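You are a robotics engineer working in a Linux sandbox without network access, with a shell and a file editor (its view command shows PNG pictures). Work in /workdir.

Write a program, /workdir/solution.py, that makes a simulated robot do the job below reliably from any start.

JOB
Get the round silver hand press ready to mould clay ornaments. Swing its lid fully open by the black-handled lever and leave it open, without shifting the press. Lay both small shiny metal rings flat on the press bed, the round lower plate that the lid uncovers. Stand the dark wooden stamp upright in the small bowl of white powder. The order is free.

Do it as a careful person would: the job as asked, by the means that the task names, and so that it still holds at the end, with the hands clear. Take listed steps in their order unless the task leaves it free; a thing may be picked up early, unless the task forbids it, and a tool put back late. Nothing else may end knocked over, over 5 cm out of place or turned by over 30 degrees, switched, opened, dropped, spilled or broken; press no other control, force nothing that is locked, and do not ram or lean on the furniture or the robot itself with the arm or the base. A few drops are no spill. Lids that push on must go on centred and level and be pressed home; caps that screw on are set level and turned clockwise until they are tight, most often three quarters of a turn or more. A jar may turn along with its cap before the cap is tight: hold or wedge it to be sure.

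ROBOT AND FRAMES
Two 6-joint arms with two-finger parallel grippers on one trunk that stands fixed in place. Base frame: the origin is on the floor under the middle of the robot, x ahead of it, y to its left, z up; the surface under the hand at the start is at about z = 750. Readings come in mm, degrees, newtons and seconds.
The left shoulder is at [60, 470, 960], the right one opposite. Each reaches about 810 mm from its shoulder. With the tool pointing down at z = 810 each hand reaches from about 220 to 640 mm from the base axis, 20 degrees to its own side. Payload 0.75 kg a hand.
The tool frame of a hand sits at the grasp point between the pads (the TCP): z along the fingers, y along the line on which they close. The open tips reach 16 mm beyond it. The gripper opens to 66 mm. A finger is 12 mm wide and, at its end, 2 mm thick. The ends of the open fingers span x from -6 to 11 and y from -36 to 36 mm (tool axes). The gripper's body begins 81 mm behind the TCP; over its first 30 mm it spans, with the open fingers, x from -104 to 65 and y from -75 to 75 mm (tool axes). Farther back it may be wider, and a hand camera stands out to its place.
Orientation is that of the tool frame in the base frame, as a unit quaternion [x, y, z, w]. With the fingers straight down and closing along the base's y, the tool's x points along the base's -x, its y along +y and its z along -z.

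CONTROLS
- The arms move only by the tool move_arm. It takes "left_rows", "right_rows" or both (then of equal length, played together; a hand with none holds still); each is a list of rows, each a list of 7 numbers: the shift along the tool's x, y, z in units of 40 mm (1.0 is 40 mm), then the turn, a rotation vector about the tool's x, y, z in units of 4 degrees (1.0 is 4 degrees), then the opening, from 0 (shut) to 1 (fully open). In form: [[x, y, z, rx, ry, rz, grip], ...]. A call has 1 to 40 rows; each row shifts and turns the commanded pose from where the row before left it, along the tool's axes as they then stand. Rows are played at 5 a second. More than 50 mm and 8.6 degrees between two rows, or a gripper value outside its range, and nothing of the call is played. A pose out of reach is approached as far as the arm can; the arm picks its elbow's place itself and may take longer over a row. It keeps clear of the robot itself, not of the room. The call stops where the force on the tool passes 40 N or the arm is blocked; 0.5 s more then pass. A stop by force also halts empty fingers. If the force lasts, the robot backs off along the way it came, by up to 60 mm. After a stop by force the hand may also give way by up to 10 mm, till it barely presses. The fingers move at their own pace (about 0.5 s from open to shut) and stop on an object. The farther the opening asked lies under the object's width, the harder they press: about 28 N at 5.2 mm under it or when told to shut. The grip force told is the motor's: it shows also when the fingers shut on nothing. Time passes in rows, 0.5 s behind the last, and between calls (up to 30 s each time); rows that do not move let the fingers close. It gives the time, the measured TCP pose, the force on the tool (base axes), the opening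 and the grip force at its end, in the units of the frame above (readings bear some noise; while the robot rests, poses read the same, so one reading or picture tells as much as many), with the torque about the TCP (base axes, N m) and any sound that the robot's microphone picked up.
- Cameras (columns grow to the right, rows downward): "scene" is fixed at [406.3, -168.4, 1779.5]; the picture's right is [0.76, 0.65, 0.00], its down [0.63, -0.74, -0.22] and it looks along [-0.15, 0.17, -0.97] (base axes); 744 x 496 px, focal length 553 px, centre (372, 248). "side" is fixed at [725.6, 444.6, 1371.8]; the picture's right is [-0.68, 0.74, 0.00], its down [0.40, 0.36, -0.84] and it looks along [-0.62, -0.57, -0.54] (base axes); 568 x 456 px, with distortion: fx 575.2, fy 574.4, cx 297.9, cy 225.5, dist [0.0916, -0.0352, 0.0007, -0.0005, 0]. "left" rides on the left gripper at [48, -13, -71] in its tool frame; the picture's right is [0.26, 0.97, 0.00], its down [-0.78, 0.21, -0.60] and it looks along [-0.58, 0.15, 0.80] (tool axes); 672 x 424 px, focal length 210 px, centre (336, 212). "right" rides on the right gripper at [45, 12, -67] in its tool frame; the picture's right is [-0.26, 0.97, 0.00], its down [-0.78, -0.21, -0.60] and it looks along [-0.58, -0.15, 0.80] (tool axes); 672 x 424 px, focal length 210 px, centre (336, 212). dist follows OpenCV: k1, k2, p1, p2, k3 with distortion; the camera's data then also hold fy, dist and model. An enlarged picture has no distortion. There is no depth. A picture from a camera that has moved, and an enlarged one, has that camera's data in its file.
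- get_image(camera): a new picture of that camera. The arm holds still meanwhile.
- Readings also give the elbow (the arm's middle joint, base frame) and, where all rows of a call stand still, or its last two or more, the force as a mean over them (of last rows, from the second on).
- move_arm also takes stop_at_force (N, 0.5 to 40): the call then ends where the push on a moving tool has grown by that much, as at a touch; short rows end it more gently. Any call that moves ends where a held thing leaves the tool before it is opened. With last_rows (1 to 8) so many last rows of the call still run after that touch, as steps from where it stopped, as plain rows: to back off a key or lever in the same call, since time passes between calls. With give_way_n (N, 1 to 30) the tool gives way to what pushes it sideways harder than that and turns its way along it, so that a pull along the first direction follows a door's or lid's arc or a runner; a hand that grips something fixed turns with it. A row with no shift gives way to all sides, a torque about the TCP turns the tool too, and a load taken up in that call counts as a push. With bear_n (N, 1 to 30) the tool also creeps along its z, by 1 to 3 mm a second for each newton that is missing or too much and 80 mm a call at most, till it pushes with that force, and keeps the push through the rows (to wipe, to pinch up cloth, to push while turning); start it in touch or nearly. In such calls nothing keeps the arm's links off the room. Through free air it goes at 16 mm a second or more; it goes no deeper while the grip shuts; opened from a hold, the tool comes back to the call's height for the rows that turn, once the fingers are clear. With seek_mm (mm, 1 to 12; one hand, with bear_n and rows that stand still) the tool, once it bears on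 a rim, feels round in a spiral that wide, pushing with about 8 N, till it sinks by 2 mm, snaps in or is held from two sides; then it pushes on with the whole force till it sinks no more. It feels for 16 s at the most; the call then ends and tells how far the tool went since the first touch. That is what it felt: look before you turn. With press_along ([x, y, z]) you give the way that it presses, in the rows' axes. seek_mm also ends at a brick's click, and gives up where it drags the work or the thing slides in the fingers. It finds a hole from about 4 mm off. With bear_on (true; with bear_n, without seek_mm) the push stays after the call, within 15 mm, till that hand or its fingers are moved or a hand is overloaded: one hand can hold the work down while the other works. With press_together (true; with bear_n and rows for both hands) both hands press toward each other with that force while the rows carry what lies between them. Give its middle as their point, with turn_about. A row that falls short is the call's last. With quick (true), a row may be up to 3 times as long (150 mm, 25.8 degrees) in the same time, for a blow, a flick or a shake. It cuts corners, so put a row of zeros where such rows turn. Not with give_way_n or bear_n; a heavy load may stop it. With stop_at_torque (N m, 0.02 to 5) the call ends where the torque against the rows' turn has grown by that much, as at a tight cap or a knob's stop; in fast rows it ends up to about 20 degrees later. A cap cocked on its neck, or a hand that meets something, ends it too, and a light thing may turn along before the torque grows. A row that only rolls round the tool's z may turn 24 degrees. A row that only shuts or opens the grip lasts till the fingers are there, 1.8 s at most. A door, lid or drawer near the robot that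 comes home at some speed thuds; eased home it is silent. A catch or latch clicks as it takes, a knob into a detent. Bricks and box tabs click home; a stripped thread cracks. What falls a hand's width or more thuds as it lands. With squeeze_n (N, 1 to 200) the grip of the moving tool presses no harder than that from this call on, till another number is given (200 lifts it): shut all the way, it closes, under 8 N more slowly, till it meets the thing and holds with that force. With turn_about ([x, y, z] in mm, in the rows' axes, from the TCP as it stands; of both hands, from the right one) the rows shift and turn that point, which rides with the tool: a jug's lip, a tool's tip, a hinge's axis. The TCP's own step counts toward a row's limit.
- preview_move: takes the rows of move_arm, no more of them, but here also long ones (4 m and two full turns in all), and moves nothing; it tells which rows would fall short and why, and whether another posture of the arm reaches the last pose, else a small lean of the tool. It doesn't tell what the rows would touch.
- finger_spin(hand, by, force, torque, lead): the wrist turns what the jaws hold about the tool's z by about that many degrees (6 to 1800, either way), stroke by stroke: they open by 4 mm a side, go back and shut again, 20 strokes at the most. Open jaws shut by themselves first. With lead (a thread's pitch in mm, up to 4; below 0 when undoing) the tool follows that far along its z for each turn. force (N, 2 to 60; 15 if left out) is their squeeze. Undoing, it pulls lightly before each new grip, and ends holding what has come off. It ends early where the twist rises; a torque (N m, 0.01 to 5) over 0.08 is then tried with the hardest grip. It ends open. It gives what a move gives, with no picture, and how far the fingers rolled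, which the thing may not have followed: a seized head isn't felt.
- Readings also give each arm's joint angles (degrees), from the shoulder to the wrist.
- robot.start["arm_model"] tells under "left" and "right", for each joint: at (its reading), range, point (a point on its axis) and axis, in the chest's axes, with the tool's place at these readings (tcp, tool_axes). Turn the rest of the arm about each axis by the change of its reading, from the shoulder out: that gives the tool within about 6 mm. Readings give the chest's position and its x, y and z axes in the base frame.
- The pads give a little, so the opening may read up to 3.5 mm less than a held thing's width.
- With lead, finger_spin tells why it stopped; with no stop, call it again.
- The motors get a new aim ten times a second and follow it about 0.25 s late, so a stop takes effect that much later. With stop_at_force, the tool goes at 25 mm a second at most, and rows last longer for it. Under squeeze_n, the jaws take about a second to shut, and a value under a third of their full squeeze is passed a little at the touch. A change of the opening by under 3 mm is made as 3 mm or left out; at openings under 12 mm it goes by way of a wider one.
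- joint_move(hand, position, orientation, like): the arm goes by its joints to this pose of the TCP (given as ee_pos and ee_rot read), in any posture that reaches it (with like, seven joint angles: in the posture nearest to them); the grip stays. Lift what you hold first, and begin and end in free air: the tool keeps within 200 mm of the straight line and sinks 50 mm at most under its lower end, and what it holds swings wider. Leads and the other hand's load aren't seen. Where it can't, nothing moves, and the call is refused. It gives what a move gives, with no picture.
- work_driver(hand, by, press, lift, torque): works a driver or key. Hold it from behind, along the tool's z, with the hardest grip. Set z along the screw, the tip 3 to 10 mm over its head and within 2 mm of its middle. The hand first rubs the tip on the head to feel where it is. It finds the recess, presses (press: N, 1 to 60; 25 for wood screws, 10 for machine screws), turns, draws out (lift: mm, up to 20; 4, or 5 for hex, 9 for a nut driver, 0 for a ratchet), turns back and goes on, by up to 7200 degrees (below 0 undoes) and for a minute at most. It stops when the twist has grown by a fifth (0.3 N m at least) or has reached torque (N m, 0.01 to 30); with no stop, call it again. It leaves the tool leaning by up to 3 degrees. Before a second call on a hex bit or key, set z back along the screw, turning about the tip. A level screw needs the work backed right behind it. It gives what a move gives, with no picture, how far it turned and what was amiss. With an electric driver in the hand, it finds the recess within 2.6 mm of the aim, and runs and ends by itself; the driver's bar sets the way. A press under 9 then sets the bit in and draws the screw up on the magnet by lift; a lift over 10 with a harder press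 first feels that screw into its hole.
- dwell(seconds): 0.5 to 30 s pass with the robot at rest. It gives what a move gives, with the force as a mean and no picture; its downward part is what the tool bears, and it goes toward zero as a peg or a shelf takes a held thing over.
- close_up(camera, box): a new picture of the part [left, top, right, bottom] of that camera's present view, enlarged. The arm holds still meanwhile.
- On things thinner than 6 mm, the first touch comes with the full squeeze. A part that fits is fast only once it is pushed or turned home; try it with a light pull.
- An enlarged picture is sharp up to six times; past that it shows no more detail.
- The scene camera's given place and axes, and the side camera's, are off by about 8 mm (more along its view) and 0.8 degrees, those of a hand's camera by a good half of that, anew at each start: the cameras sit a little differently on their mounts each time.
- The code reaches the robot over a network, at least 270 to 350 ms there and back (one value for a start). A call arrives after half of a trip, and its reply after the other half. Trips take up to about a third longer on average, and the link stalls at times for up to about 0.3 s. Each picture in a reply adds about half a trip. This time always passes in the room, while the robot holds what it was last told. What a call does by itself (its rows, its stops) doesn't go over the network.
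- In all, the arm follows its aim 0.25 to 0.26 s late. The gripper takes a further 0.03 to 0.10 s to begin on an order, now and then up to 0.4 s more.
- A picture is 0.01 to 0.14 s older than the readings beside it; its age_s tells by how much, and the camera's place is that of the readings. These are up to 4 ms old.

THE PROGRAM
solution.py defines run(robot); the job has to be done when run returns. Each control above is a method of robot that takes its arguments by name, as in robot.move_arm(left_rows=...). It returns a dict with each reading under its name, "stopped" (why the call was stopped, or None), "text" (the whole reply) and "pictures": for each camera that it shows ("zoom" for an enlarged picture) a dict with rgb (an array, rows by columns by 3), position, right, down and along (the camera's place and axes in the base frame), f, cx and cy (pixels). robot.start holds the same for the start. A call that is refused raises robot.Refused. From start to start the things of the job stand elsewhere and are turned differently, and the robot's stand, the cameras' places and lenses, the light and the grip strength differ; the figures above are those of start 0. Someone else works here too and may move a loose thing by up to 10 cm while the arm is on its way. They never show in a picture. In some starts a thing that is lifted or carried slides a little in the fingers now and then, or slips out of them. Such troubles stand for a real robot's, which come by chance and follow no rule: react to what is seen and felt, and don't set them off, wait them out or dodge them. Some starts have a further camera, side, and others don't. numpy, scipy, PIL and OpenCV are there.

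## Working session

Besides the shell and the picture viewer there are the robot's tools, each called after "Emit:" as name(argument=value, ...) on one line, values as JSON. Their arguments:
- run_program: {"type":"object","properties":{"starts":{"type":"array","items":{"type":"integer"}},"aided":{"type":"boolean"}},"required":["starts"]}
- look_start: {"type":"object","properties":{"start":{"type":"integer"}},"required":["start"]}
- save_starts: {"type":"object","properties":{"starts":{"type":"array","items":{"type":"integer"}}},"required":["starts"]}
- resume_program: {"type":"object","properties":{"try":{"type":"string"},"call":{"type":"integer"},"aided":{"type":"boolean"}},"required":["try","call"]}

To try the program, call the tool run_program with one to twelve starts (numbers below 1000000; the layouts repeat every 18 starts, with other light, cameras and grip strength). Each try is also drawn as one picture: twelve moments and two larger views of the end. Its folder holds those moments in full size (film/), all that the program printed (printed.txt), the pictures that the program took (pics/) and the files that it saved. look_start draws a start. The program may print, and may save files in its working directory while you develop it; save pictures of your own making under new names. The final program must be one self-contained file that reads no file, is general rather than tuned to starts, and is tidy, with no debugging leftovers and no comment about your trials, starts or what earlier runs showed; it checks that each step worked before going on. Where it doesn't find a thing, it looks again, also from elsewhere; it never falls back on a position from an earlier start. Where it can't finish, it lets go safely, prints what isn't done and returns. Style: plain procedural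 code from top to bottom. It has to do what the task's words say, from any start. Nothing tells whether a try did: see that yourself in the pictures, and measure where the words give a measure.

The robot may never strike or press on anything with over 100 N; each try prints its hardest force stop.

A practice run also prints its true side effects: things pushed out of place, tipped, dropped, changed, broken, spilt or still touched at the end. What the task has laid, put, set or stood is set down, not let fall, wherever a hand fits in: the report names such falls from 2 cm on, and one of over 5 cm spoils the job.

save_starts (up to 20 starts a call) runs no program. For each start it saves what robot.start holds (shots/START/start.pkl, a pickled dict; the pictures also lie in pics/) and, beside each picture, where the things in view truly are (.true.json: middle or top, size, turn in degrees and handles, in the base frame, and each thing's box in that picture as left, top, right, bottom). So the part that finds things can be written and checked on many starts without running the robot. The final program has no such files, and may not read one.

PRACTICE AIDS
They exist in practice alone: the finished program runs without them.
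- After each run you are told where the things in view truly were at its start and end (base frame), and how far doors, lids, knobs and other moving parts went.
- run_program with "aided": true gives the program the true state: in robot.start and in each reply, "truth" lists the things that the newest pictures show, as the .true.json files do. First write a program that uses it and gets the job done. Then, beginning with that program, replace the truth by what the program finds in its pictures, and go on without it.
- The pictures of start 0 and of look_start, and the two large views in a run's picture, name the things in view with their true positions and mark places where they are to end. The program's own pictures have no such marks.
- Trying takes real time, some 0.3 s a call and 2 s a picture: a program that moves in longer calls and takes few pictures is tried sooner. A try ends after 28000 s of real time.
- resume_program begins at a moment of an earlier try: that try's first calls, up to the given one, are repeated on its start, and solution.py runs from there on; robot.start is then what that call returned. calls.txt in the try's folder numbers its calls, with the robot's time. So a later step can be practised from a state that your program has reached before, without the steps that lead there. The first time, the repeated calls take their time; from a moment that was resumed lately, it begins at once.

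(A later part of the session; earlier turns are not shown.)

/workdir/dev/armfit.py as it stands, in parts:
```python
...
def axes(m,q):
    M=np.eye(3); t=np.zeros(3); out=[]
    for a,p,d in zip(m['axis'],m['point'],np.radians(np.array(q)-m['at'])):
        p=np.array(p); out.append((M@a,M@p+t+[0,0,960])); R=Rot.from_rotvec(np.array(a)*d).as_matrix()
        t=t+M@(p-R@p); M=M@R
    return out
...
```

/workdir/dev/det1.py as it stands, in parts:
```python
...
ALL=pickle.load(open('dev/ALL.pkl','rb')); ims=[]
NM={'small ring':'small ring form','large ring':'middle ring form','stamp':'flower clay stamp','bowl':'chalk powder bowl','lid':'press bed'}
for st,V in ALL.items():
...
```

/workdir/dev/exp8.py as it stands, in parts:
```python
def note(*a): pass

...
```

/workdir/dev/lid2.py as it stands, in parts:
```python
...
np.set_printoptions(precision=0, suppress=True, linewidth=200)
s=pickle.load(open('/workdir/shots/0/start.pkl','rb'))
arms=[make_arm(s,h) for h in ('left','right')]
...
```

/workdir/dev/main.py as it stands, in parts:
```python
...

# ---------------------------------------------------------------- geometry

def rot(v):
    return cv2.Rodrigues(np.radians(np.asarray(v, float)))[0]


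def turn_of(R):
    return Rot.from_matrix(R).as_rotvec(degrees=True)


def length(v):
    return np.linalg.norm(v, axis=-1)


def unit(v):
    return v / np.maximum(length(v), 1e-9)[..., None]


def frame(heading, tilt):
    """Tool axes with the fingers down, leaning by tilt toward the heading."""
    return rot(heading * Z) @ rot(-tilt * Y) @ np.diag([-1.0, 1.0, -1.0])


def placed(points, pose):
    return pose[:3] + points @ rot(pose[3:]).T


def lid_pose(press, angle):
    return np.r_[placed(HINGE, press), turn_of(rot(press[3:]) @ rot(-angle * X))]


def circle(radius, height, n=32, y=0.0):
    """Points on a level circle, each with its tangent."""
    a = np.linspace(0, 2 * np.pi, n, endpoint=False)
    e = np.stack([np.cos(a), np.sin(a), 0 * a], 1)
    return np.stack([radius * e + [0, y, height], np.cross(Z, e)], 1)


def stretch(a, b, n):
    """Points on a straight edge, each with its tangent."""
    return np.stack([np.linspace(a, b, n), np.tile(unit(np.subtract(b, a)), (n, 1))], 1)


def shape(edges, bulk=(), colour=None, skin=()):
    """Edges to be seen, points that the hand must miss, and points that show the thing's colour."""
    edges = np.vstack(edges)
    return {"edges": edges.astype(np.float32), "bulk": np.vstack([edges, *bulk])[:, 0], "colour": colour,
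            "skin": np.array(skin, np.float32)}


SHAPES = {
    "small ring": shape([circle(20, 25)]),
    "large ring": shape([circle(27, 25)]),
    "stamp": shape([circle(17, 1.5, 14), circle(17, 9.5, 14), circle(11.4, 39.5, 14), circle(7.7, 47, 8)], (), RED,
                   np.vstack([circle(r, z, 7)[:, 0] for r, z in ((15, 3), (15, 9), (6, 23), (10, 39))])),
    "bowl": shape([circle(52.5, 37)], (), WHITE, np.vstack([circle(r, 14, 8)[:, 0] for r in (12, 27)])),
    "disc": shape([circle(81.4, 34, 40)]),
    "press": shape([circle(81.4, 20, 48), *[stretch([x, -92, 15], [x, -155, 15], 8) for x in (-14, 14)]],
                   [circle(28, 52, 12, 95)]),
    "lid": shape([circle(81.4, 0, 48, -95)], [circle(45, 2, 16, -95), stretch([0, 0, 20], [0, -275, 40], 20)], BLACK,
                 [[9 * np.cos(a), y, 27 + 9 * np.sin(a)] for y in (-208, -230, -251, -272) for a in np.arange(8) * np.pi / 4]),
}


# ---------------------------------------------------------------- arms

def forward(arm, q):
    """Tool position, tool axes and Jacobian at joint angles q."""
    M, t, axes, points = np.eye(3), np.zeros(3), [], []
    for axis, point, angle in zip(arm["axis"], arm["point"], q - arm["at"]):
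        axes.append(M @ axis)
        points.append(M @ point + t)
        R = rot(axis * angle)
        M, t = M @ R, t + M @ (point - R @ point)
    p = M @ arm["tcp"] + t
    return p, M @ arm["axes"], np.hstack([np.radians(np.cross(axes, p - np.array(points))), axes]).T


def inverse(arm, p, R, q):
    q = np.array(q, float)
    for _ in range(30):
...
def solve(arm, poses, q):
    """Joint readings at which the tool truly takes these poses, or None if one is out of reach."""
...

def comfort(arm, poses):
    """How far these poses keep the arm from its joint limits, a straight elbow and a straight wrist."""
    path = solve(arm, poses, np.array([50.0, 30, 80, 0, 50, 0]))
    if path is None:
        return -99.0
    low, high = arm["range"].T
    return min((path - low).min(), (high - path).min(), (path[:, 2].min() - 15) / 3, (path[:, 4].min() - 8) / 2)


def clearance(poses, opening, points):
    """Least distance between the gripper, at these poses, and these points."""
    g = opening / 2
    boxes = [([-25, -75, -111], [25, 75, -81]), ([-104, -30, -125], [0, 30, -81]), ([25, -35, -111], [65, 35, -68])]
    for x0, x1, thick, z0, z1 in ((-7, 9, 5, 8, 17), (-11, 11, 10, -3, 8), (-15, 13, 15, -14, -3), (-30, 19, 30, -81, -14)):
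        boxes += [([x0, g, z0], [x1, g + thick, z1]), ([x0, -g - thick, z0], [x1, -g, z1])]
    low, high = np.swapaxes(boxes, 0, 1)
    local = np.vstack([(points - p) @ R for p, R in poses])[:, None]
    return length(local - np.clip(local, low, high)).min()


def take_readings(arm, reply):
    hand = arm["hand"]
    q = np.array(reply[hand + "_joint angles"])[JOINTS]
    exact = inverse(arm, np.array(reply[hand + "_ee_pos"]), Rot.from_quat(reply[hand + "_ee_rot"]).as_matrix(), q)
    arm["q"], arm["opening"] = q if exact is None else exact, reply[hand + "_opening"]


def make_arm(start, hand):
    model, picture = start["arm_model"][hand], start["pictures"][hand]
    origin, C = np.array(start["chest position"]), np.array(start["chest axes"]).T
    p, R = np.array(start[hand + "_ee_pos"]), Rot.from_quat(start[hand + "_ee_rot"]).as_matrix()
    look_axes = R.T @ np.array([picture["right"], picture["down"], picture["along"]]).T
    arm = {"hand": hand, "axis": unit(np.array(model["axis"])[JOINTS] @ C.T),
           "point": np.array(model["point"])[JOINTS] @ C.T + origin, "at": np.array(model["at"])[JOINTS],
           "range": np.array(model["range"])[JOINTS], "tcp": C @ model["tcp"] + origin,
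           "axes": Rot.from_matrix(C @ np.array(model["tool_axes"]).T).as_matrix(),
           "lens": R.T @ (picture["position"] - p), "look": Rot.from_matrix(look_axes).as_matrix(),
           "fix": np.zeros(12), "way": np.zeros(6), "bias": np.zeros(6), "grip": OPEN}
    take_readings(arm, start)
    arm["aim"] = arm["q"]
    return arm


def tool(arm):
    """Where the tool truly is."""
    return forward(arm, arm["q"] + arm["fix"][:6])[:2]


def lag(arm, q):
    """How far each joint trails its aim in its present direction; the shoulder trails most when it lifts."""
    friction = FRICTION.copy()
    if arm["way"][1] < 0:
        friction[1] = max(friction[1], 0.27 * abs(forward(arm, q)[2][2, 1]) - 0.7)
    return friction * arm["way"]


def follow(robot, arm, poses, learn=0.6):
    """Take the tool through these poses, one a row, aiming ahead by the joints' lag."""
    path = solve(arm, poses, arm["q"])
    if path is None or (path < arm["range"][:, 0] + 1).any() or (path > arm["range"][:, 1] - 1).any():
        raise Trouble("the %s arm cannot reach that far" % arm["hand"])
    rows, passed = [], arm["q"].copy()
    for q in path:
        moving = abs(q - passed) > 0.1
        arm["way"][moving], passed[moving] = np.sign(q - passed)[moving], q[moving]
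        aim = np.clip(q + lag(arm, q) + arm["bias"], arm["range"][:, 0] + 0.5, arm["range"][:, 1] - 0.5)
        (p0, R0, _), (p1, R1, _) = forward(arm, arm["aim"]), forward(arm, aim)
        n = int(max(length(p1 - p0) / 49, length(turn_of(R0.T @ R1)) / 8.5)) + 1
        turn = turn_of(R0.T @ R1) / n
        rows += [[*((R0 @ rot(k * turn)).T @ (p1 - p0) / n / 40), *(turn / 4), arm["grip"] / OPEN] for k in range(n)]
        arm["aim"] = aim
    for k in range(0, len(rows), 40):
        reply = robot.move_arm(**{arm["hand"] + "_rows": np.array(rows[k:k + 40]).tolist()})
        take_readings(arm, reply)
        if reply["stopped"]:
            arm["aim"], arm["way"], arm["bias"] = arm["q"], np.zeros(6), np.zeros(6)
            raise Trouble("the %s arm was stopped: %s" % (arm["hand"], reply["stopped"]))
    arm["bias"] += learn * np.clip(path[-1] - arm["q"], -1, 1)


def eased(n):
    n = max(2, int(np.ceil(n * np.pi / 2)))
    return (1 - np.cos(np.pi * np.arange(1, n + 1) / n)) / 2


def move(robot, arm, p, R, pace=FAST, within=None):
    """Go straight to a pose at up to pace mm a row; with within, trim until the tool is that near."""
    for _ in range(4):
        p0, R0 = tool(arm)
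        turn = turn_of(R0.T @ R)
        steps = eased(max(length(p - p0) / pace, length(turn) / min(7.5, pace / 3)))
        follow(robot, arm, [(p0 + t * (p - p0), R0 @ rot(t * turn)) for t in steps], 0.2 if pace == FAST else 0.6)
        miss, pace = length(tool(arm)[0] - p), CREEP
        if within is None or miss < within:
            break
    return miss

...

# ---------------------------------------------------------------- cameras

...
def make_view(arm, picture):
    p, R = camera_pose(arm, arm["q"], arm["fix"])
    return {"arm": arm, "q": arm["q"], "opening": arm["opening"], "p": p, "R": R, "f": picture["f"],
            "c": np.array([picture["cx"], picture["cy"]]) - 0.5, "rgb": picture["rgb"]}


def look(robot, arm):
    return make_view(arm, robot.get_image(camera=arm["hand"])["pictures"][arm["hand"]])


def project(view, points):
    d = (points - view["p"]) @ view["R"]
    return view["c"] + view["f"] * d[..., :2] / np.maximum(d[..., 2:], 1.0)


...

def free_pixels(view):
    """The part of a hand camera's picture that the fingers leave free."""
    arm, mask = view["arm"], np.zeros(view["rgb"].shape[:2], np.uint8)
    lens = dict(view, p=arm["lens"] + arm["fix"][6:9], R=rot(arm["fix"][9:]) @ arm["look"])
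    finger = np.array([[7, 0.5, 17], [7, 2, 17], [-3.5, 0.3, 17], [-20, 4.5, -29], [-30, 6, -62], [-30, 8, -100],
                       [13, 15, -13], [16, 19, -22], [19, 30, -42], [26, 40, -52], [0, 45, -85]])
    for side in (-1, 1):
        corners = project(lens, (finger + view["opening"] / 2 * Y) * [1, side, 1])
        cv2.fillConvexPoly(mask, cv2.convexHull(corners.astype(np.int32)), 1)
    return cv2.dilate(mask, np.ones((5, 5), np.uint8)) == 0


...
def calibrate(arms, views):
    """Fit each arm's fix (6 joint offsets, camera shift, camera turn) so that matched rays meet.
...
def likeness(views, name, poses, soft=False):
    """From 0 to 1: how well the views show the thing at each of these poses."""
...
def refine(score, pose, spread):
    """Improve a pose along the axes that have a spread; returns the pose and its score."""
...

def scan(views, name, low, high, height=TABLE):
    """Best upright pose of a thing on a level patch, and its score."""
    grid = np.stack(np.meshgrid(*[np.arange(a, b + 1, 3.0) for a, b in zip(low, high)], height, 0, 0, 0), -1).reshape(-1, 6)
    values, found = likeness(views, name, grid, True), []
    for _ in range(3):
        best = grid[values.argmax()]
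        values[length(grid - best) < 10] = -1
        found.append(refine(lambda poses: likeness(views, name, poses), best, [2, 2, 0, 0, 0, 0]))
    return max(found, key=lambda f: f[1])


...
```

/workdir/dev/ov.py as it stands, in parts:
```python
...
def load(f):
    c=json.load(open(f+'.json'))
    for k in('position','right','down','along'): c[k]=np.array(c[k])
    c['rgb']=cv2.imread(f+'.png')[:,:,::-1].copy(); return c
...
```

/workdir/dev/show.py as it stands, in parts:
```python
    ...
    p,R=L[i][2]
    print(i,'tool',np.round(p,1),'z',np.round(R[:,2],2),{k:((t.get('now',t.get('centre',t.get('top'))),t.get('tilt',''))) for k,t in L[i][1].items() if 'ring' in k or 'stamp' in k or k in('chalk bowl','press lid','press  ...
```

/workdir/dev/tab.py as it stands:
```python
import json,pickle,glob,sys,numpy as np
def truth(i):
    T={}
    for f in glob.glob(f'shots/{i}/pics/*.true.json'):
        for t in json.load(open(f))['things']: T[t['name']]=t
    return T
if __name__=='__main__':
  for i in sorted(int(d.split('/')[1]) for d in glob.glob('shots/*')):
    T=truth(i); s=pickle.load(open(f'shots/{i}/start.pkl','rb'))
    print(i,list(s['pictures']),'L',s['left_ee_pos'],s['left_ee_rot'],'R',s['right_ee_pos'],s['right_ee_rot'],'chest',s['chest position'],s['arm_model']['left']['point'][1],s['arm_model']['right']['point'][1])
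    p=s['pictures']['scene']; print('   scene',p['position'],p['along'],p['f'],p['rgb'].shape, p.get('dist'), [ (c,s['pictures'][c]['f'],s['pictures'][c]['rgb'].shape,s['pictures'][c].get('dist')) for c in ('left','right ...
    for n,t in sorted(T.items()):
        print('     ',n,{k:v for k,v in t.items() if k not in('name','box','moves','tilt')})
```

```bash
cd /workdir/dev && cp main.py main_v1.py && python - <<'E'
src=open('main_v1.py').read()
def between(a,b): return src[src.index(a):src.index(b)]
head='''"""Get the hand press ready: lid open, stamp in the powder, both rings on the bed.

Each arm first calibrates its joint offsets and camera mount from its own pictures. Then the table is surveyed,
the next open step is done, and the table is surveyed again, until the pictures show the whole job done. Things
are found by scoring simple shape models in the hand cameras' pictures. Lengths are in mm, angles in degrees.
The pose of a thing is [x, y, z, rotation vector], taken at the middle of its foot (the lid: of its hinge).
"""
import itertools

import cv2
import numpy as np
from scipy import ndimage as ndi
from scipy.spatial.distance import cdist
from scipy.spatial.transform import Rotation as Rot

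X, Y, Z = np.eye(3)
TABLE, BED, POWDER = 750.0, 771.0, 760.0
AREA = ((170, -540), (580, 300))
HINGE = np.array([0.0, 95.0, 34.0])
HANDLE = np.array([0.0, -218.0, 26.5])
LID_STOP = 105.0
SLAB = np.array([[x, y, z] for x, z in ((175, 790), (175, 820), (145, 820)) for y in range(-620, 620, 10)], float)
JOINTS = [0, 1, 3, 4, 5, 6]
FRICTION = np.array([0.17, 0.55, 0.45, 0.25, 0.3, 0.2])
OPEN = 66.0
FAST, SLOW, CREEP = 40.0, 14.0, 7.0
AMPLE = 10.0
RED, WHITE, BLACK = 3, 4, 5

# Hand poses as x, y, z, heading, tilt.
PARK = {"left": (290, 380, 1060, -30, 0), "right": (330, -500, 1060, 0, 0)}
LEFT_TOUR = [(270, 200, 950, 0, 0), (400, 260, 930, -95, 10), (380, 60, 950, -60, 10), (380, 150, 930, 45, 15),
             (255, 30, 950, -10, 5), (310, 20, 910, -25, 28)]
SURVEY = [(270, -330, 950, 0, 0), (400, -280, 930, 95, 10), (260, -150, 950, 0, 0), (380, -60, 950, 60, 10),
          (255, 30, 940, 20, 10)]
SECOND_LOOK = [(290, -80, 880, 35, 10), (380, -150, 930, -45, 15), (300, -260, 900, -10, 28)]

# Of each loose thing: height and width of the place to grip, radius of the foot, lean when it lies on its side.
LOOSE = {"stamp": (36.0, 22.8, 17.0, 101.0), "large ring": (14.0, 56.0, 28.0, 90.0), "small ring": (14.0, 42.0, 21.0, 90.0)}
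# The score from which a thing counts as seen.
SURE = {"press": 0.4, "bowl": 0.5, "stamp": 0.36, "large ring": 0.58, "small ring": 0.58}


class Trouble(Exception):
    """A step went wrong in a way that calls for a new look."""


'''
geo=between('# ---------------------------------------------------------------- geometry','SHAPES = {')
shapes='''SHAPES = {
    "small ring": shape([circle(20, 25)], [circle(21, 0, 16), circle(21, 12, 16)]),
    "large ring": shape([circle(27, 25)], [circle(28, 0, 16), circle(28, 12, 16)]),
    "stamp": shape([circle(17, 1.5, 14), circle(17, 9.5, 14), circle(11.4, 39.5, 14), circle(7.7, 47, 8)],
                   [circle(9, 20, 6), circle(9, 30, 6)], RED,
                   np.vstack([circle(r, z, 7)[:, 0] for r, z in ((15, 3), (15, 9), (6, 23), (10, 39))])),
    "bowl": shape([circle(52.5, 37)], [circle(50, 20)], WHITE, np.vstack([circle(r, 14, 8)[:, 0] for r in (22, 29)])),
    "disc": shape([circle(81.4, 34, 40)]),
    "press": shape([circle(81.4, 20, 48), *[stretch([x, -92, 15], [x, -155, 15], 8) for x in (-14, 14)]]),
    "lid": shape([circle(81.4, 0, 48, -95)],
                 [circle(55, 2, 24, -95), circle(25, 6, 12, -95), circle(26, 10, 12), stretch([0, 0, 25], [0, -280, 32], 28)],
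                 BLACK, [[9 * np.cos(a), y, 27 + 9 * np.sin(a)] for y in (-208, -230, -251, -272) for a in np.arange(8) * np.pi / 4]),
}


def clutter(things, *without):
    """Points on the robot's base slab and on the things."""
    return np.vstack([SLAB] + [placed(SHAPES[name]["bulk"], pose) for name, pose in things.items() if name not in without])


def floor_at(things, spots):
    """Height of what a thing would stand on at these spots."""
    height = np.full(spots.shape[:-1], TABLE)
    for name, radius, level in (("press", 81, BED), ("bowl", 40, POWDER)):
        if name in things:
            height[length(spots[..., :2] - things[name][:2]) < radius] = level
    return height


'''
arms1=between('# ---------------------------------------------------------------- arms','def comfort')
arms2='''def clearance(poses, opening, points):
    """Least distance between the gripper, at these poses, and these points."""
    g = opening / 2
    boxes = [([-25, -75, -111], [25, 75, -81]), ([-104, -30, -125], [0, 30, -81]), ([25, -35, -111], [65, 35, -68]),
             ([-40, -40, -230], [40, 40, -111])]
    for x0, x1, thick, z0, z1 in ((-7, 9, 5, 8, 17), (-11, 11, 10, -3, 8), (-15, 13, 15, -14, -3), (-22, 17, 23, -30, -14),
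                                  (-30, 24, 36, -81, -30)):
        boxes += [([x0, g, z0], [x1, g + thick, z1]), ([x0, -g - thick, z0], [x1, -g, z1])]
    low, high = np.swapaxes(boxes, 0, 1)
    local = np.vstack([(points - p) @ R for p, R in poses])
    local = local[length(local + 90 * Z) < 190, None]
    return length(local - np.clip(local, low, high)).min(initial=99)


def comfort(arm, poses):
    """How far these poses keep the arm from its joint limits, a straight elbow or wrist, and its own base."""
    path = solve(arm, poses, np.array([50.0, 30, 80, 0, 50, 0]))
    if path is None:
        return -99.0
    low, high = arm["range"].T
    return min(2 * (np.minimum(path - low, high - path).min() - 3), (path[:, 2].min() - 35) / 2, (path[:, 4].min() - 4) / 1.5,
               clearance([forward(arm, q)[:2] for q in path], OPEN, SLAB))


def first_good(options, merit, enough=AMPLE):
    """Merit and option: the first one that is good enough, else the best."""
    best = (-np.inf, None)
    for option in options:
        best = max(best, (merit(option), option), key=lambda pair: pair[0])
        if best[0] >= enough:
            break
    return best


'''
arms3=between('def take_readings','def follow')
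arms4='''def follow(robot, arm, poses, learn=0.6):
    """Take the tool through these poses, one a row, aiming ahead by the joints' lag."""
    path, (low, high) = solve(arm, poses, arm["q"]), arm["range"].T
    if path is None or (path < low + 2).any() or (path > high - 2).any():
        raise Trouble("the %s arm cannot reach that far" % arm["hand"])
    rows, passed, aim = [], arm["q"].copy(), arm["aim"]
    for q in path:
        moving = abs(q - passed) > 0.1
        arm["way"][moving], passed[moving] = np.sign(q - passed)[moving], q[moving]
        p0, R0, _ = forward(arm, aim)
        aim = np.clip(q + lag(arm, q) + arm["bias"], low + 2, high - 2.2)
        p1, R1, _ = forward(arm, aim)
        n = int(max(length(p1 - p0) / 49, length(turn_of(R0.T @ R1)) / 8.5)) + 1
        turn = turn_of(R0.T @ R1) / n
        rows += [[*((R0 @ rot(k * turn)).T @ (p1 - p0) / n / 40), *(turn / 4), arm["grip"] / OPEN] for k in range(n)]
    order = {arm["hand"] + "_rows": np.array(rows).tolist()}
    verdict = robot.preview_move(**order)["text"]
    if "fall short" in verdict:
        raise Trouble(verdict)
    reply = robot.move_arm(**order)
    take_readings(arm, reply)
    if reply["stopped"]:
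        arm["aim"], arm["way"], arm["bias"] = arm["q"], np.zeros(6), np.zeros(6)
        raise Trouble(reply["stopped"])
    arm["aim"], arm["bias"] = aim, np.clip(arm["bias"] + learn * np.clip(path[-1] - arm["q"], -1, 1), -1.5, 1.5)


def eased(n):
    """Shares of a way from rest to rest, in rows no longer than 1 / n of it where one call allows that."""
    n = int(np.clip(np.ceil(n * np.pi / 2), 2, 34))
    return (1 - np.cos(np.pi * np.arange(1, n + 1) / n)) / 2


def line(arm, p, R, pace, bulge=(0, 0, 0)):
    """Poses from the tool's present one to this one, at up to pace mm a row."""
    p0, R0 = tool(arm)
    turn = turn_of(R0.T @ R)
    steps = eased(max((length(p - p0) + 2 * length(bulge)) / pace, length(turn) / min(7.5, pace / 3)))
    return [(p0 + t * (p - p0) + np.sin(np.pi * t) * np.array(bulge), R0 @ rot(t * turn)) for t in steps]


def move(robot, arm, p, R, pace, within=np.inf):
    """Go straight to a pose and trim until the tool is within that distance; returns what is left."""
    for _ in range(4):
        follow(robot, arm, line(arm, p, R, pace))
        miss, pace = length(tool(arm)[0] - p), CREEP
        if miss < within or miss > 12:
            break
    return miss


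def travel(robot, arm, things, p, R, load=None):
    """Go to a pose, or over it, around and over the things. A load (name, pose in the tool) is kept low."""
    margin, pace = (12, SLOW) if load else (25, FAST)
    points = clutter(things, load and load[0])

    def room(p, R):
        gap = clearance([(p, R)], arm["opening"], points)
        if load:
            body = p + placed(SHAPES[load[0]]["bulk"], load[1]) @ R.T
            gap = min(gap, cdist(body, points).min(), (body[:, 2] - floor_at(things, body)).min())
        return min(gap, margin)

    def lifted(bulge):
        poses = [tool(arm)] + line(arm, p, R, pace, bulge)
        spots = np.array([pose[0] for pose in poses])
        lifts = [first_good(range(0, 90, 4), lambda h: room(spot + h * Z, axes) - h / 50 * (room(spot + h * Z, axes) < margin),
                            margin)[1] for spot, axes in poses]
        lifts = (np.array(lifts) - 0.7 * cdist(spots, spots)).max(1)
        return [(spot + h * Z, axes) for (spot, axes), h in zip(poses, lifts)]

    least = min(room(*tool(arm)), room(p, R), margin) - 1
    gap, way = first_good(map(lifted, ((0, 0, 0), (-50, -50, 0), (-100, 0, 0))),
                          lambda way: min(room(*pose) for pose in way), max(least, margin - 2) if load else least)
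    if gap < min(least, 3):
        raise Trouble("the %s hand has no clear way" % arm["hand"])
    if length(way[0][0] - tool(arm)[0]) > 3:
        move(robot, arm, *way[0], CREEP if load else SLOW)
    follow(robot, arm, way[1:], 0.2)


def set_grip(robot, arm, opening, rows=3):
    arm["grip"] = min(opening, OPEN)
    still = [[0, 0, 0, 0, 0, 0, arm["grip"] / OPEN]] * rows
    take_readings(arm, robot.move_arm(**{arm["hand"] + "_rows": still}, squeeze_n=18))


def visit(robot, arm, things, station):
    """Bring the empty hand, open, to a station; tells whether it got there."""
    for attempt in range(4):
        try:
            p, R = tool(arm)
            if p[2] < 860 or attempt:
                move(robot, arm, np.r_[p[:2] - 10 * attempt * R[:2, 2], max(p[2] + 15, 870)], R, SLOW)
            if arm["grip"] < OPEN:
                set_grip(robot, arm, OPEN)
            travel(robot, arm, things, np.array(station[:3], float), frame(*station[3:]))
            return True
        except (Trouble, robot.Refused) as trouble:
            print("On the way:", trouble)
    return False


'''
cams=between('# ---------------------------------------------------------------- cameras','def scan(views')
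cams=cams.replace('''def free_pixels(view):
    """The part of a hand camera's picture that the fingers leave free."""
    arm, mask = view["arm"], np.zeros(view["rgb"].shape[:2], np.uint8)
    lens = dict(view, p=arm["lens"] + arm["fix"][6:9], R=rot(arm["fix"][9:]) @ arm["look"])
''','''def in_tool_axes(view):
    arm = view["arm"]
    return dict(view, p=arm["lens"] + arm["fix"][6:9], R=rot(arm["fix"][9:]) @ arm["look"])


def free_pixels(view):
    """The part of a hand camera's picture that the fingers leave free."""
    lens, mask = in_tool_axes(view), np.zeros(view["rgb"].shape[:2], np.uint8)
''').replace('''def project(view, points):''','''def tour(robot, arm, things, stations):
    return [look(robot, arm) for station in stations if visit(robot, arm, things, station)]


def project(view, points):''')
open('part_a.py','w').write(head+geo+shapes+arms1+arms2+arms3+arms4+cams)
E
cat > part_b.py <<'E'
def grid(things, low, high, step=3.0):
    """Upright poses all over a patch of the table, each on what lies there."""
    poses = np.stack(np.meshgrid(*[np.arange(a, b + 1, step) for a, b in zip(low, high)], 0, 0, 0, 0), -1).reshape(-1, 6)
    poses[:, 2] = floor_at(things, poses)
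    return poses


def scan(views, name, poses, spread=(2, 2, 0, 0, 0, 0)):
    """The best of these poses, refined, and its score."""
    values = np.concatenate([likeness(views, name, part, True) for part in np.array_split(poses, len(poses) // 20000 + 1)])
    found = []
    for _ in range(3):
        best = poses[values.argmax()]
        values[length(poses - best) < 10] = -1
        found.append(refine(lambda tries: likeness(views, name, tries), best, spread))
    return max(found, key=lambda f: f[1])


def find_thing(views, things, name, low, high):
    """Pose and score of a thing: upright if it is seen so, else askew or on its side."""
    poses = grid(things, low, high)
    for other in set(LOOSE) & set(things) - {name}:
        poses = poses[length(poses[:, :2] - things[other][:2]) > 15]
    found = [scan(views, name, poses)]
    if name in LOOSE and found[0][1] < SURE[name] + 0.1:
        radius, lean = LOOSE[name][2:]
        sides = [np.r_[0, 0, radius, rot(heading * Z) @ Y * lean] for heading in range(0, 360, 20)]
        for tries in (poses + 8 * np.eye(6)[2], np.vstack([poses[::3] + side for side in sides])):
            pose, value = scan(views, name, tries, (3, 3, 3, 8, 8, 0))
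            found.append((pose, value - 0.1))
    return max(found, key=lambda f: f[1])


def lid_poses(states):
    """Lid poses of press states [x, y, z, lid angle, 0, turn]."""
    turns = Rot.from_rotvec(np.outer(states[:, 5], Z), degrees=True)
    lids = turns * Rot.from_rotvec(np.outer(-states[:, 3], X), degrees=True)
    return np.c_[states[:, :3] + turns.apply(HINGE), lids.as_rotvec(degrees=True)]


def find_press(views):
    """State and score of the press. The shut lid or the bare bed gives its middle, the black handle the rest."""
    def lid_score(states):
        return likeness(views, "lid", lid_poses(states))

    def open_score(states):
        return np.sqrt(lid_score(states) * likeness(views, "press", states * [1, 1, 1, 0, 0, 1]))

    found = []
    for name, score, angles, play in (("disc", lid_score, [0], 0), ("press", open_score, range(20, 110, 4), 2)):
        middle, _ = scan(views, name, grid({}, *AREA))
        states = middle + [[0, 0, 0, angle, 0, turn] for angle in angles for turn in range(-180, 180, 2)]
        found.append(refine(score, states[score(states).argmax()], [2, 2, 0, play, 0, 1]))
    return max(found, key=lambda f: f[1])


def find_all(views):
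    """Poses of the things that these views show for sure."""
    things = {}
    state, value = find_press(views)
    note("   press", state, value)
    if value > SURE["press"]:
        things["press"], things["lid"] = state * [1, 1, 1, 0, 0, 1], lid_poses(state[None])[0]
    for name in ("bowl", *LOOSE):
        pose, value = find_thing(views, things, name, *AREA)
        note("   " + name, pose, value)
        if value > SURE[name]:
            things[name] = pose
    return things


def survey(robot, arm, things):
    """Find all things anew; while one is missing, look again from other places."""
    stations = list(SURVEY)
    if "press" in things:
        stations.append((*(things["press"][:2] - [170, 90]), 960, 55, 45))
    views, rng = tour(robot, arm, things, stations), np.random.default_rng()
    found = find_all(views)
    for _ in range(2):
        if len(found) == 6:
            break
        views = views[-6:] + tour(robot, arm, things, SECOND_LOOK + rng.uniform(-1, 1, (3, 5)) * [20, 40, 0, 15, 5] + [0, 0, 20, 0, 0])
        found = max(found, find_all(views), key=len)
    return found


# ---------------------------------------------------------------- the lid

def lean_of(pose):
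    return np.degrees(np.arccos(np.clip(rot(pose[3:])[2, 2], -1, 1)))


def swing(press, angles, heading):
    """Tool poses that hold the handle from the side, one finger under it and one over it."""
    poses = []
    for angle in angles:
        lid, share = lid_pose(press, angle), angle / LID_STOP
        z = rot(press[3:]) @ frame(heading + (-15 - heading) * share, 56 + 6 * share)[:, 2]
        y = unit(np.cross(rot(lid[3:])[:, 1], z))
        y *= -1
        poses.append((placed(HANDLE, lid) + 8 * z, np.c_[np.cross(y, z), y, z]))
    return poses


def open_lid(robot, arm, things):
    """Swing the lid open with the handle loose between the fingers, so that they cannot drag the press."""
    press, angle, points = things["press"], lean_of(things["lid"]), clutter(things, "press", "lid")

    def merit(heading):
        poses = swing(press, np.linspace(angle, LID_STOP, 6), heading)
        p, R = poses[0]
        return min(comfort(arm, poses), clearance([(p, R), (p - 45 * R[:, 2], R)], 40, points))

    value, heading = first_good((-28, -35, -42, -20, -48), merit)
    note("lid heading", heading, value)
    if value <= 0:
        raise Trouble("there is no room for the hand at the handle")
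    p, R = swing(press, [angle], heading)[0]
    travel(robot, arm, things, p - 55 * R[:, 2] + 25 * Z, R)
    move(robot, arm, p - 45 * R[:, 2], R, SLOW, 2)
    view = look(robot, arm)
    lid, value = refine(lambda poses: likeness([view], "lid", poses), things["lid"], [3, 3, 3, 0, 0, 0])
    note("lid seen", lid - things["lid"], value)
    set_grip(robot, arm, 40)
    try:
        if move(robot, arm, p, R, CREEP, 2) > 8:
            raise Trouble("the fingers did not get round the handle")
        note("at handle", tool(arm)[0] - p)
        view = look(robot, arm)
        set_grip(robot, arm, 25)
        stops = 0
        while angle < LID_STOP - 2:
            end = min(angle + 15 + angle, angle + 40, LID_STOP - 2)
            try:
                follow(robot, arm, swing(press, angle + (end - angle) * eased((end - angle) / 3), heading))
                angle = end
                note("swing", angle, tool(arm)[0] - swing(press, [angle], heading)[0][0], arm["opening"])
                view = look(robot, arm)
            except Trouble:
                stops += 1
                if stops > 3:
                    raise
                angle = min(range(105), key=lambda a: length(swing(press, [a], heading)[0][0] - tool(arm)[0]))
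        things["lid"] = lid_pose(press, LID_STOP)
    finally:
        for opening in (31, 37, 46):
            set_grip(robot, arm, opening, 1)
        p, R = tool(arm)
        move(robot, arm, p - 70 * R[:, 2], R, SLOW)
        view = look(robot, arm)


# ---------------------------------------------------------------- loose things

def bearing(arm, p):
    d = p[:2] - arm["point"][0, :2]
    return np.degrees(np.arctan2(d[1], d[0]))


def above(p, R):
    """Where the hand waits over a grip: clear of the things, with the grip in the camera's view."""
    return p + np.r_[-30 * R[:2, 2], max(TABLE + 78 - p[2], 45)]


def grip_point(things, name, R):
    """Where the TCP goes to grip a thing: far enough back for the fingertips to miss what it stands on."""
    p = placed(LOOSE[name][0] * Z, things[name])
    return p + max(floor_at(things, p) + 21 - p[2], 0) * R[:, 2] / R[2, 2]


def held_pose(pose, p, R):
    """Pose of a thing in the axes of the tool, once the fingers have centred it."""
    foot, axis = (pose[:3] - p) @ R, rot(pose[3:])[:, 2] @ R
    return np.array([foot[0], 0, foot[2], 0, 180 + np.degrees(np.arctan2(-axis[0], -axis[2])), 0])


def standing(name, held, spot, heading):
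    """Tool pose that stands a held thing on a spot, as upright as the hand can lean."""
    tilt = np.clip(held[4] - 180, -40, 48)
    R = frame(heading, tilt)
    return spot - R @ held[:3] + LOOSE[name][2] * abs(np.sin(np.radians(held[4] - 180 - tilt))) * Z, R


def goal_spots(arm, things, name):
    """Where a thing may end, best first. A ring leaves room for the other one."""
    if name == "stamp":
        return [np.r_[things["bowl"][:2], POWDER]]
    spots = [np.r_[things["press"][:2], BED] + radius * rot((bearing(arm, things["press"]) + turn) * Z)[:, 0]
             for radius in ((27, 38) if name == "large ring" else (35, 44)) for turn in (0, 180, 45, -45, 135, -135, 90, -90)]
    others = [things[other] for other in LOOSE if other != name and other in things]
    return [spot for spot in spots if all(length(spot[:2] - other[:2]) > 58 for other in others)]


def plan_put(arm, things, name, held, spots):
    """Merit, and the spot and heading, for setting a held thing down."""
    points = clutter(things, name, "press")

    def merit(option):
        p, R = standing(name, held, *option)
        poses = [(p, R), (above(p, R), R)]
        room = clearance(poses, LOOSE[name][1] + 12, points)
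        return min(room, comfort(arm, poses)) if room > 0 else -99

    return first_good([(spot, bearing(arm, spot) + turn) for spot in spots for turn in (0, -25, 25, -50, 50, -75, 75)], merit)


def plan_pick(arms, things, name, failures):
    """The arm and tool axes for a grip from which the thing can also be set down at its goal."""
    pose, points, opening = things[name], clutter(things, name), min(LOOSE[name][1] + 20, OPEN)
    axis, puts, rng = rot(pose[3:])[:, 2], {}, np.random.default_rng()
    if lean_of(pose) < 20:
        options = [(arm, frame(bearing(arm, pose) + turn, tilt)) for tilt in (12, 22, 2, 30, 37) for arm in arms
                   for turn in (0, -20, 20, -40, 40, -60, 60, -80, 80)]
    else:
        options = [(arm, frame(np.degrees(np.arctan2(axis[1], axis[0])) + turn, tilt)) for turn in (0, 180)
                   for tilt in (-35, 35, -20, 20, 0) for arm in arms]

    def merit(option):
        arm, R = option
        p = grip_point(things, name, R)
        poses, held = [(p, R), (above(p, R), R)], held_pose(pose, p, R)
        value = min(clearance(poses, opening, points), comfort(arm, poses), (78 - abs(held[4] - 184)) / 2)
        if value <= 0:
            return value
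        key = arm["hand"], round(held[4])
        if key not in puts:
            puts[key] = plan_put(arm, things, name, held, goal_spots(arm, things, name))[0]
        return min(value, puts[key], AMPLE) * rng.uniform(1 - min(0.3 * failures, 0.6), 1)

    value, option = first_good(options, merit)
    if value <= 0:
        raise Trouble("no hand has the reach and the room to move the " + name)
    note(name, "plan", option[0]["hand"], value, np.degrees(np.arctan2(-option[1][0, 1], option[1][1, 1])), np.degrees(np.arcsin(-option[1][2, 0])))
    return option


def holds(arm, name):
    return LOOSE[name][1] - 9 < arm["opening"] < LOOSE[name][1] + 4 and arm["grip"] == 0


def pick(robot, arm, things, name, R):
    """Grip a thing after a close look at it; returns its pose in the tool's axes."""
    hover = above(grip_point(things, name, R), R)
    travel(robot, arm, things, hover + 20 * Z, R)
    set_grip(robot, arm, LOOSE[name][1] + 20)
    move(robot, arm, hover, R, SLOW, 2.5)
    pose, value = scan([look(robot, arm)], name, things[name] + grid({}, (-15, -15), (15, 15)) * [1, 1, 0, 0, 0, 0])
    note(name, "seen", pose - things[name], value)
    if value < SURE[name] or length(pose - things[name]) > 15:
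        raise Trouble("the %s is no longer where it was" % name)
    things[name] = pose
    p = grip_point(things, name, R)
    move(robot, arm, (p + 3 * above(p, R)) / 4, R, CREEP, 1.5)
    if move(robot, arm, p, R, CREEP, 3) > 7:
        raise Trouble("the fingers did not get down beside the " + name)
    note(name, "miss", tool(arm)[0] - p)
    set_grip(robot, arm, 0, 7)
    note(name, "opening", arm["opening"])
    if not holds(arm, name):
        set_grip(robot, arm, LOOSE[name][1] + 20)
        raise Trouble("the fingers did not close on the " + name)
    return held_pose(pose, *tool(arm))


def carry(robot, arm, things, name, held, spots):
    """Bring a held thing over one of the spots and see how it sits in the fingers by then."""
    value, option = plan_put(arm, things, name, held, spots)
    if value <= -4:
        raise Trouble("there is no room to set the %s down" % name)
    note(name, "put", option[0], option[1], value)
    p, R = standing(name, held, *option)
    travel(robot, arm, things, p + (24 if name == "stamp" else 14) * Z, R, (name, held))
    view = look(robot, arm)
    if not holds(arm, name):
        raise Trouble("the %s slipped out of the fingers" % name)
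    lens = in_tool_axes(view)
    seen, value = refine(lambda poses: likeness([lens], name, poses), held, [4, 1, 4, 0, 6, 0])
    note(name, "held", held, seen - held, value, arm["opening"])
    return (seen if value > SURE[name] else held), *option, view


def set_down(robot, arm, name, held, spot, heading):
    p, R = standing(name, held, spot, heading)
    move(robot, arm, p + 10 * Z, R, CREEP, 2)
    move(robot, arm, p - Z, R, CREEP, 3)
    note(name, "down", tool(arm)[0] - p)
    view = look(robot, arm)
    if tool(arm)[0][2] - p[2] > 10:
        raise Trouble("the %s did not get down to its place" % name)
    set_grip(robot, arm, LOOSE[name][1] + 12, 5)
    p, R = tool(arm)
    move(robot, arm, above(p, R), R, CREEP)


def move_thing(robot, arm, things, name, R):
    """Take a thing to its goal; if that fails with the thing still in hand, set it back where it stood."""
    held = pick(robot, arm, things, name, R)
    try:
        held, spot, heading, view = carry(robot, arm, things, name, held, goal_spots(arm, things, name))
        if name == "stamp":
            bowl, value = find_thing([view], {}, "bowl", spot[:2] - 12, spot[:2] + 12)
            note("bowl seen", bowl - things["bowl"], value)
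        set_down(robot, arm, name, held, spot, heading)
        things[name] = np.r_[spot, 0, 0, 0]
    finally:
        if holds(arm, name):
            origin = np.r_[things[name][:2], floor_at(things, things[name])]
            set_down(robot, arm, name, *carry(robot, arm, things, name, held, [origin])[:3])


# ---------------------------------------------------------------- the job

def is_done(things, step):
    base = "bowl" if step == "stamp" else "press"
    if step not in things or base not in things:
        return False
    if step == "lid":
        return lean_of(things["lid"]) > LID_STOP - 4
    pose = things[step]
    return (length(pose[:2] - things[base][:2]) < (22 if step == "stamp" else 52) and lean_of(pose) < 8
            and abs(pose[2] - floor_at(things, pose)) < 5)


def can_begin(things, step):
    return step in things and (step == "lid" or ("bowl" in things if step == "stamp" else is_done(things, "lid")))


def run(robot):
    left, right = arms = [make_arm(robot.start, hand) for hand in ("left", "right")]
    views = [make_view(arm, robot.start["pictures"][arm["hand"]]) for arm in arms]
    visit(robot, right, {}, PARK["right"])
    views += tour(robot, left, {}, LEFT_TOUR)
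    visit(robot, left, {}, PARK["left"])
    views += tour(robot, right, {}, SURVEY + SECOND_LOOK)
    note("matches", calibrate(arms, views), left["fix"], right["fix"])
    things = find_all([view for view in views if view["arm"] is right])

    failures = dict.fromkeys(("lid", "stamp", "large ring", "small ring"), 0)
    for _ in range(12):
        if all(is_done(things, step) for step in failures):
            break
        steps = [step for step in failures if can_begin(things, step) and not is_done(things, step)]
        if steps:
            step = min(steps, key=failures.get)
            arm = left
            note("STEP", step)
            try:
                if step != "lid":
                    arm, R = plan_pick((right, left), things, step, failures[step])
                if arm is left and not visit(robot, right, things, PARK["right"]):
                    raise Trouble("the right arm is in the way")
                if step == "lid":
                    open_lid(robot, arm, things)
                else:
                    move_thing(robot, arm, things, step, R)
            except (Trouble, robot.Refused) as trouble:
                print("%s: %s" % (step, trouble))
            failures[step] += 1
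            if arm is left:
                visit(robot, left, things, PARK["left"])
        things = survey(robot, right, things)

    visit(robot, right, things, PARK["right"])
    left_undone = [step for step in failures if not is_done(things, step)]
    print("Not done: " + ", ".join(left_undone) if left_undone else "The press is ready.")
E
cat part_a.py part_b.py > main.py; rm part_a.py part_b.py; python -c "
import main"; wc -l main.py
```

```text
905 main.py
```

```bash
cd /workdir/dev && python - <<'E'
s=open('main.py').read()
s=s.replace('''        y = unit(np.cross(rot(lid[3:])[:, 1], z))
        y *= -1
''','''        y = unit(np.cross(z, rot(lid[3:])[:, 1]))
''')
open('main.py','w').write(s)
E
cat > dry.py <<'E'
import sys,pickle,time,os
os.chdir('/workdir'); sys.path.insert(0,'/workdir/dev')
import main
from main import *
from tab import truth
np.set_printoptions(precision=0, suppress=True, linewidth=200)
S=pickle.load(open('shots/0/start.pkl','rb'))
class Robot:
    class Refused(Exception): pass
W={}; ST={}
def follow(robot,arm,poses,learn=0):
    path=solve(arm,poses,arm['q']); low,high=arm['range'].T
    if path is None or (path<low+2).any() or (path>high-2).any(): raise Trouble('reach %s'%(None if path is None else (path.min(0),path.max(0)),))
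    assert len(poses)<=36
    ST['rows']+=len(poses)+6
    ST['e']=min(ST['e'],path[:,2].min()); ST['j2']=max(ST['j2'],path[:,1].max())
    ST['dq']=max(ST['dq'],abs(np.diff(np.vstack([arm['q'],path]),axis=0)).max())
    c=clearance(poses,arm['opening'],clutter(W,*ST['skip']))
    ST['c']=min(ST['c'],c); ST['z']=max(ST['z'],max(p[2] for p,R in poses) if arm['grip']==0 else 0)
    arm['q']=arm['aim']=path[-1]
def set_grip(robot,arm,o,rows=3):
    arm['grip']=min(o,66); arm['opening']=arm['grip'] or LOOSE[ST['name']][1]-1
main.follow=follow; main.set_grip=set_grip; main.look=lambda r,a:{'arm':a}
main.refine=lambda score,pose,spread:(pose,1.0)
main.scan=lambda views,name,poses,spread=0:(W[name],1.0)
main.find_thing=lambda views,things,name,a,b:(W[name],1.0)
N=[]
main.note=lambda *a: N.append(' '.join('%.0f'%x if isinstance(x,float) else str(x) for x in a)) if (a[0]=='lid heading' or len(a)>1 and isinstance(a[1],str) and a[1] in('plan','put')) else None
def layout(i):
    T=truth(i); g=lambda n,z=750:np.r_[(T[n].get('centre') or T[n].get('top'))[:2],z,0,0,0.]
    w={'press':g('press bed'),'large ring':g('middle ring form'),'small ring':g('small ring form'),'stamp':g('flower clay stamp'),'bowl':g('chalk powder bowl') if 'chalk powder bowl' in T else np.array([380,-330,750,0,0,0.])}
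    w['lid']=lid_pose(w['press'],0); return w
def fresh(name,skip): ST.update(rows=0,e=180,j2=-99,c=99,dq=0,z=0,name=name,skip=skip); N.clear()
def play(w,steps=('lid','stamp','large ring','small ring'),quiet=False):
    W.clear(); W.update(w); r=Robot(); bad=0
    left,right=arms=[make_arm(S,h) for h in('left','right')]
    fresh('',())
    visit(r,right,{},PARK['right']); visit(r,left,{},PARK['left'])
    for step in steps:
        fresh('',()); 
        for st in SURVEY+[(*(W["press"][:2] - [170, 90]), 960, 55, 45)]: visit(r,right,W,st)
        sv=dict(ST)
        fresh(step,(step,'press') if step!='lid' else ('lid',)); t=time.time(); arm=left; msg=''
        try:
            if step!='lid': arm,R=plan_pick((right,left),W,step,0)
            if arm is left: visit(r,right,W,PARK['right'])
            open_lid(r,arm,W) if step=='lid' else move_thing(r,arm,W,step,R)
        except Trouble as e: msg='!!!! '+str(e); bad+=1
        if step!='lid': ST['skip']=(step,'press')
        else: ST['skip']=()
        if arm is left: visit(r,left,W,PARK['left'])
        if not quiet or msg: print('  %-10s'%step,' | '.join(n.replace(step,'') for n in N),'|| e %.0f j2 %.0f dq %.0f c %.0f z %.0f rows %d cpu %.1f; survey c %.0f dq %.0f'%(ST['e'],ST['j2'],ST['dq'],ST['c'],ST['z'],ST['rows'],time.time()-t,sv['c'],sv['dq']),msg)
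    return bad
if __name__=='__main__':
    for i in map(int,sys.argv[1:]):
        print(i); play(layout(i))
E
python dry.py 0 1 3 5 10 17
```

```text
0
  lid         heading -28 17 || e 71 j2 54 dq 19 c 12 z 0 rows 192 cpu 0.1; survey c 99 dq 11 
  stamp       plan right 10 -2 12 |  put [ 317. -297.  760.] 34 11 || e 121 j2 16 dq 8 c 20 z 835 rows 119 cpu 0.1; survey c 99 dq 11 
  large ring  plan right 10 125 12 |  put [395.  18. 771.] 56 13 || e 61 j2 51 dq 18 c 11 z 808 rows 131 cpu 0.2; survey c 23 dq 11 
  small ring  plan left 10 -102 12 |  put [437.  62. 771.] -97 10 || e 66 j2 47 dq 8 c 10 z 832 rows 217 cpu 0.6; survey c 28 dq 11 
1
  lid         heading -28 13 || e 87 j2 46 dq 19 c 12 z 0 rows 193 cpu 0.1; survey c 99 dq 11 
  stamp       plan right 10 61 12 |  put [ 419. -257.  760.] 31 18 || e 101 j2 31 dq 14 c 12 z 835 rows 114 cpu 0.1; survey c 99 dq 11 
  large ring  plan left 10 -144 12 |  put [428.  70. 771.] -47 22 || e 78 j2 42 dq 8 c 13 z 808 rows 207 cpu 0.8; survey c 23 dq 11 
  small ring  plan left 10 -150 22 |  put [366.  92. 771.] -51 12 || e 85 j2 42 dq 8 c 12 z 807 rows 216 cpu 0.6; survey c 99 dq 11 
3
  lid         heading -48 6 || e 52 j2 63 dq 18 c 13 z 0 rows 192 cpu 0.1; survey c 99 dq 11 
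  stamp       plan right 10 46 12 |  put [ 395. -379.  760.] 15 13 || e 126 j2 15 dq 4 c 20 z 835 rows 118 cpu 0.1; survey c 99 dq 11 
  large ring  plan right 10 53 12 |  put [442. -30. 771.] 49 15 || e 65 j2 49 dq 6 c 49 z 808 rows 116 cpu 0.1; survey c 23 dq 11 
  small ring  plan right 10 43 30 |  put [483.  16. 771.] 49 13 || e 64 j2 52 dq 11 c 10 z 832 rows 121 cpu 0.7; survey c 28 dq 11 
5
  lid         heading -35 11 || e 57 j2 61 dq 18 c 12 z 0 rows 192 cpu 0.1; survey c 99 dq 11 
  stamp       plan right 10 -3 12 |  put [ 385. -392.  760.] 13 12 || e 131 j2 13 dq 8 c 20 z 837 rows 120 cpu 0.1; survey c 94 dq 11 
  large ring  plan right 10 82 12 |  put [394. -31. 771.] 53 21 || e 77 j2 43 dq 17 c 14 z 807 rows 117 cpu 0.1; survey c 23 dq 11 
  small ring  plan left 8 -25 2 |  put [415.  25. 771.] -101 8 || e 47 j2 55 dq 9 c 9 z 832 rows 213 cpu 1.1; survey c 28 dq 11 
10
  lid         heading -28 10 || e 79 j2 50 dq 23 c 12 z 0 rows 193 cpu 0.1; survey c 99 dq 11 
  stamp       plan right 10 62 12 |  put [ 435. -333.  760.] 20 16 || e 101 j2 32 dq 8 c 20 z 837 rows 131 cpu 0.1; survey c 99 dq 11 
  large ring  plan right 10 13 30 |  put [444.  68. 771.] 54 11 || e 57 j2 56 dq 10 c 19 z 808 rows 130 cpu 2.1; survey c 23 dq 11 
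  small ring  plan left 10 -63 12 |  put [484. 115. 771.] 35 14 || e 58 j2 50 dq 10 c 13 z 833 rows 211 cpu 0.4; survey c 28 dq 11 
17
  lid         heading -48 6 || e 52 j2 63 dq 18 c 13 z 0 rows 192 cpu 0.1; survey c 99 dq 11 
  stamp       plan right 10 -24 12 |  put [ 441. -247.  760.] 30 20 || e 108 j2 27 dq 6 c 20 z 836 rows 126 cpu 0.1; survey c 99 dq 11 
  large ring  plan right 10 18 12 |  put [442. -30. 771.] 49 15 || e 65 j2 49 dq 4 c 13 z 808 rows 132 cpu 0.2; survey c 23 dq 11 
  small ring  plan right 10 65 30 |  put [483.  16. 771.] 49 13 || e 65 j2 52 dq 8 c 10 z 813 rows 121 cpu 0.7; survey c 28 dq 11 
```

```bash
cd /workdir/dev && sed -i "s/    c=clearance(poses,arm\['opening'\]/    if os.environ.get('DQ') and abs(np.diff(np.vstack([arm['q'],path]),axis=0)).max()>10.5: print('     dq',arm['hand'],arm['q'],path[-1],'minpitch',abs(path[:,4]).min().round(),abs(np.diff(np.vstack([arm['q'],path]),axis=0)).max(0))\n&/" dry.py && DQ=1 python dry.py 0 10 | cut -c1-170 | awk '!s[$0]++'
```

```text
0
     dq right [ 24.   8. 106.  11.  63. -75.] [ 58.   7. 103.   0.  70.  58.] minpitch 61.0 [ 3.  1.  1.  1.  1. 11.]
     dq right [51. 27. 73.  2. 70. -9.] [72. 34. 63. -8. 76. 53.] minpitch 70.0 [ 4.  2.  2.  2.  2. 11.]
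     dq left [ 57. -15. 136. -82.  37. 118.] [ 21. -21. 111.  -0.  90.  -9.] minpitch 33.0 [ 4.  3.  3. 15.  8. 19.]
  lid         heading -28 17 || e 71 j2 54 dq 19 c 12 z 0 rows 192 cpu 0.1; survey c 99 dq 11 
  stamp       plan right 10 -2 12 |  put [ 317. -297.  760.] 34 11 || e 121 j2 16 dq 8 c 20 z 835 rows 119 cpu 0.1; survey c 99 dq 11 
     dq right [ 72.   1. 121. -40.  19.  50.] [ 59.  25.  98.  14.  53. -74.] minpitch 17.0 [ 2.  3.  3. 12.  5. 18.]
  large ring  plan right 10 125 12 |  put [395.  18. 771.] 56 13 || e 61 j2 51 dq 18 c 11 z 808 rows 131 cpu 0.2; survey c 23 dq 11 
  small ring  plan left 10 -102 12 |  put [437.  62. 771.] -97 10 || e 66 j2 47 dq 8 c 10 z 832 rows 217 cpu 0.7; survey c 28 dq 11 
10
     dq left [ 40. -16. 137. -89.  22. 116.] [ 21. -21. 111.  -0.  90.  -9.] minpitch 20.0 [ 2.  2.  3. 20.  9. 23.]
  lid         heading -28 10 || e 79 j2 50 dq 23 c 12 z 0 rows 193 cpu 0.1; survey c 99 dq 11 
  stamp       plan right 10 62 12 |  put [ 435. -333.  760.] 20 16 || e 101 j2 32 dq 8 c 20 z 837 rows 131 cpu 0.1; survey c 99 dq 11 
  large ring  plan right 10 13 30 |  put [444.  68. 771.] 54 11 || e 57 j2 56 dq 10 c 19 z 808 rows 130 cpu 2.1; survey c 23 dq 11 
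  small ring  plan left 10 -63 12 |  put [484. 115. 771.] 35 14 || e 58 j2 50 dq 10 c 13 z 833 rows 211 cpu 0.4; survey c 28 dq 11 
```

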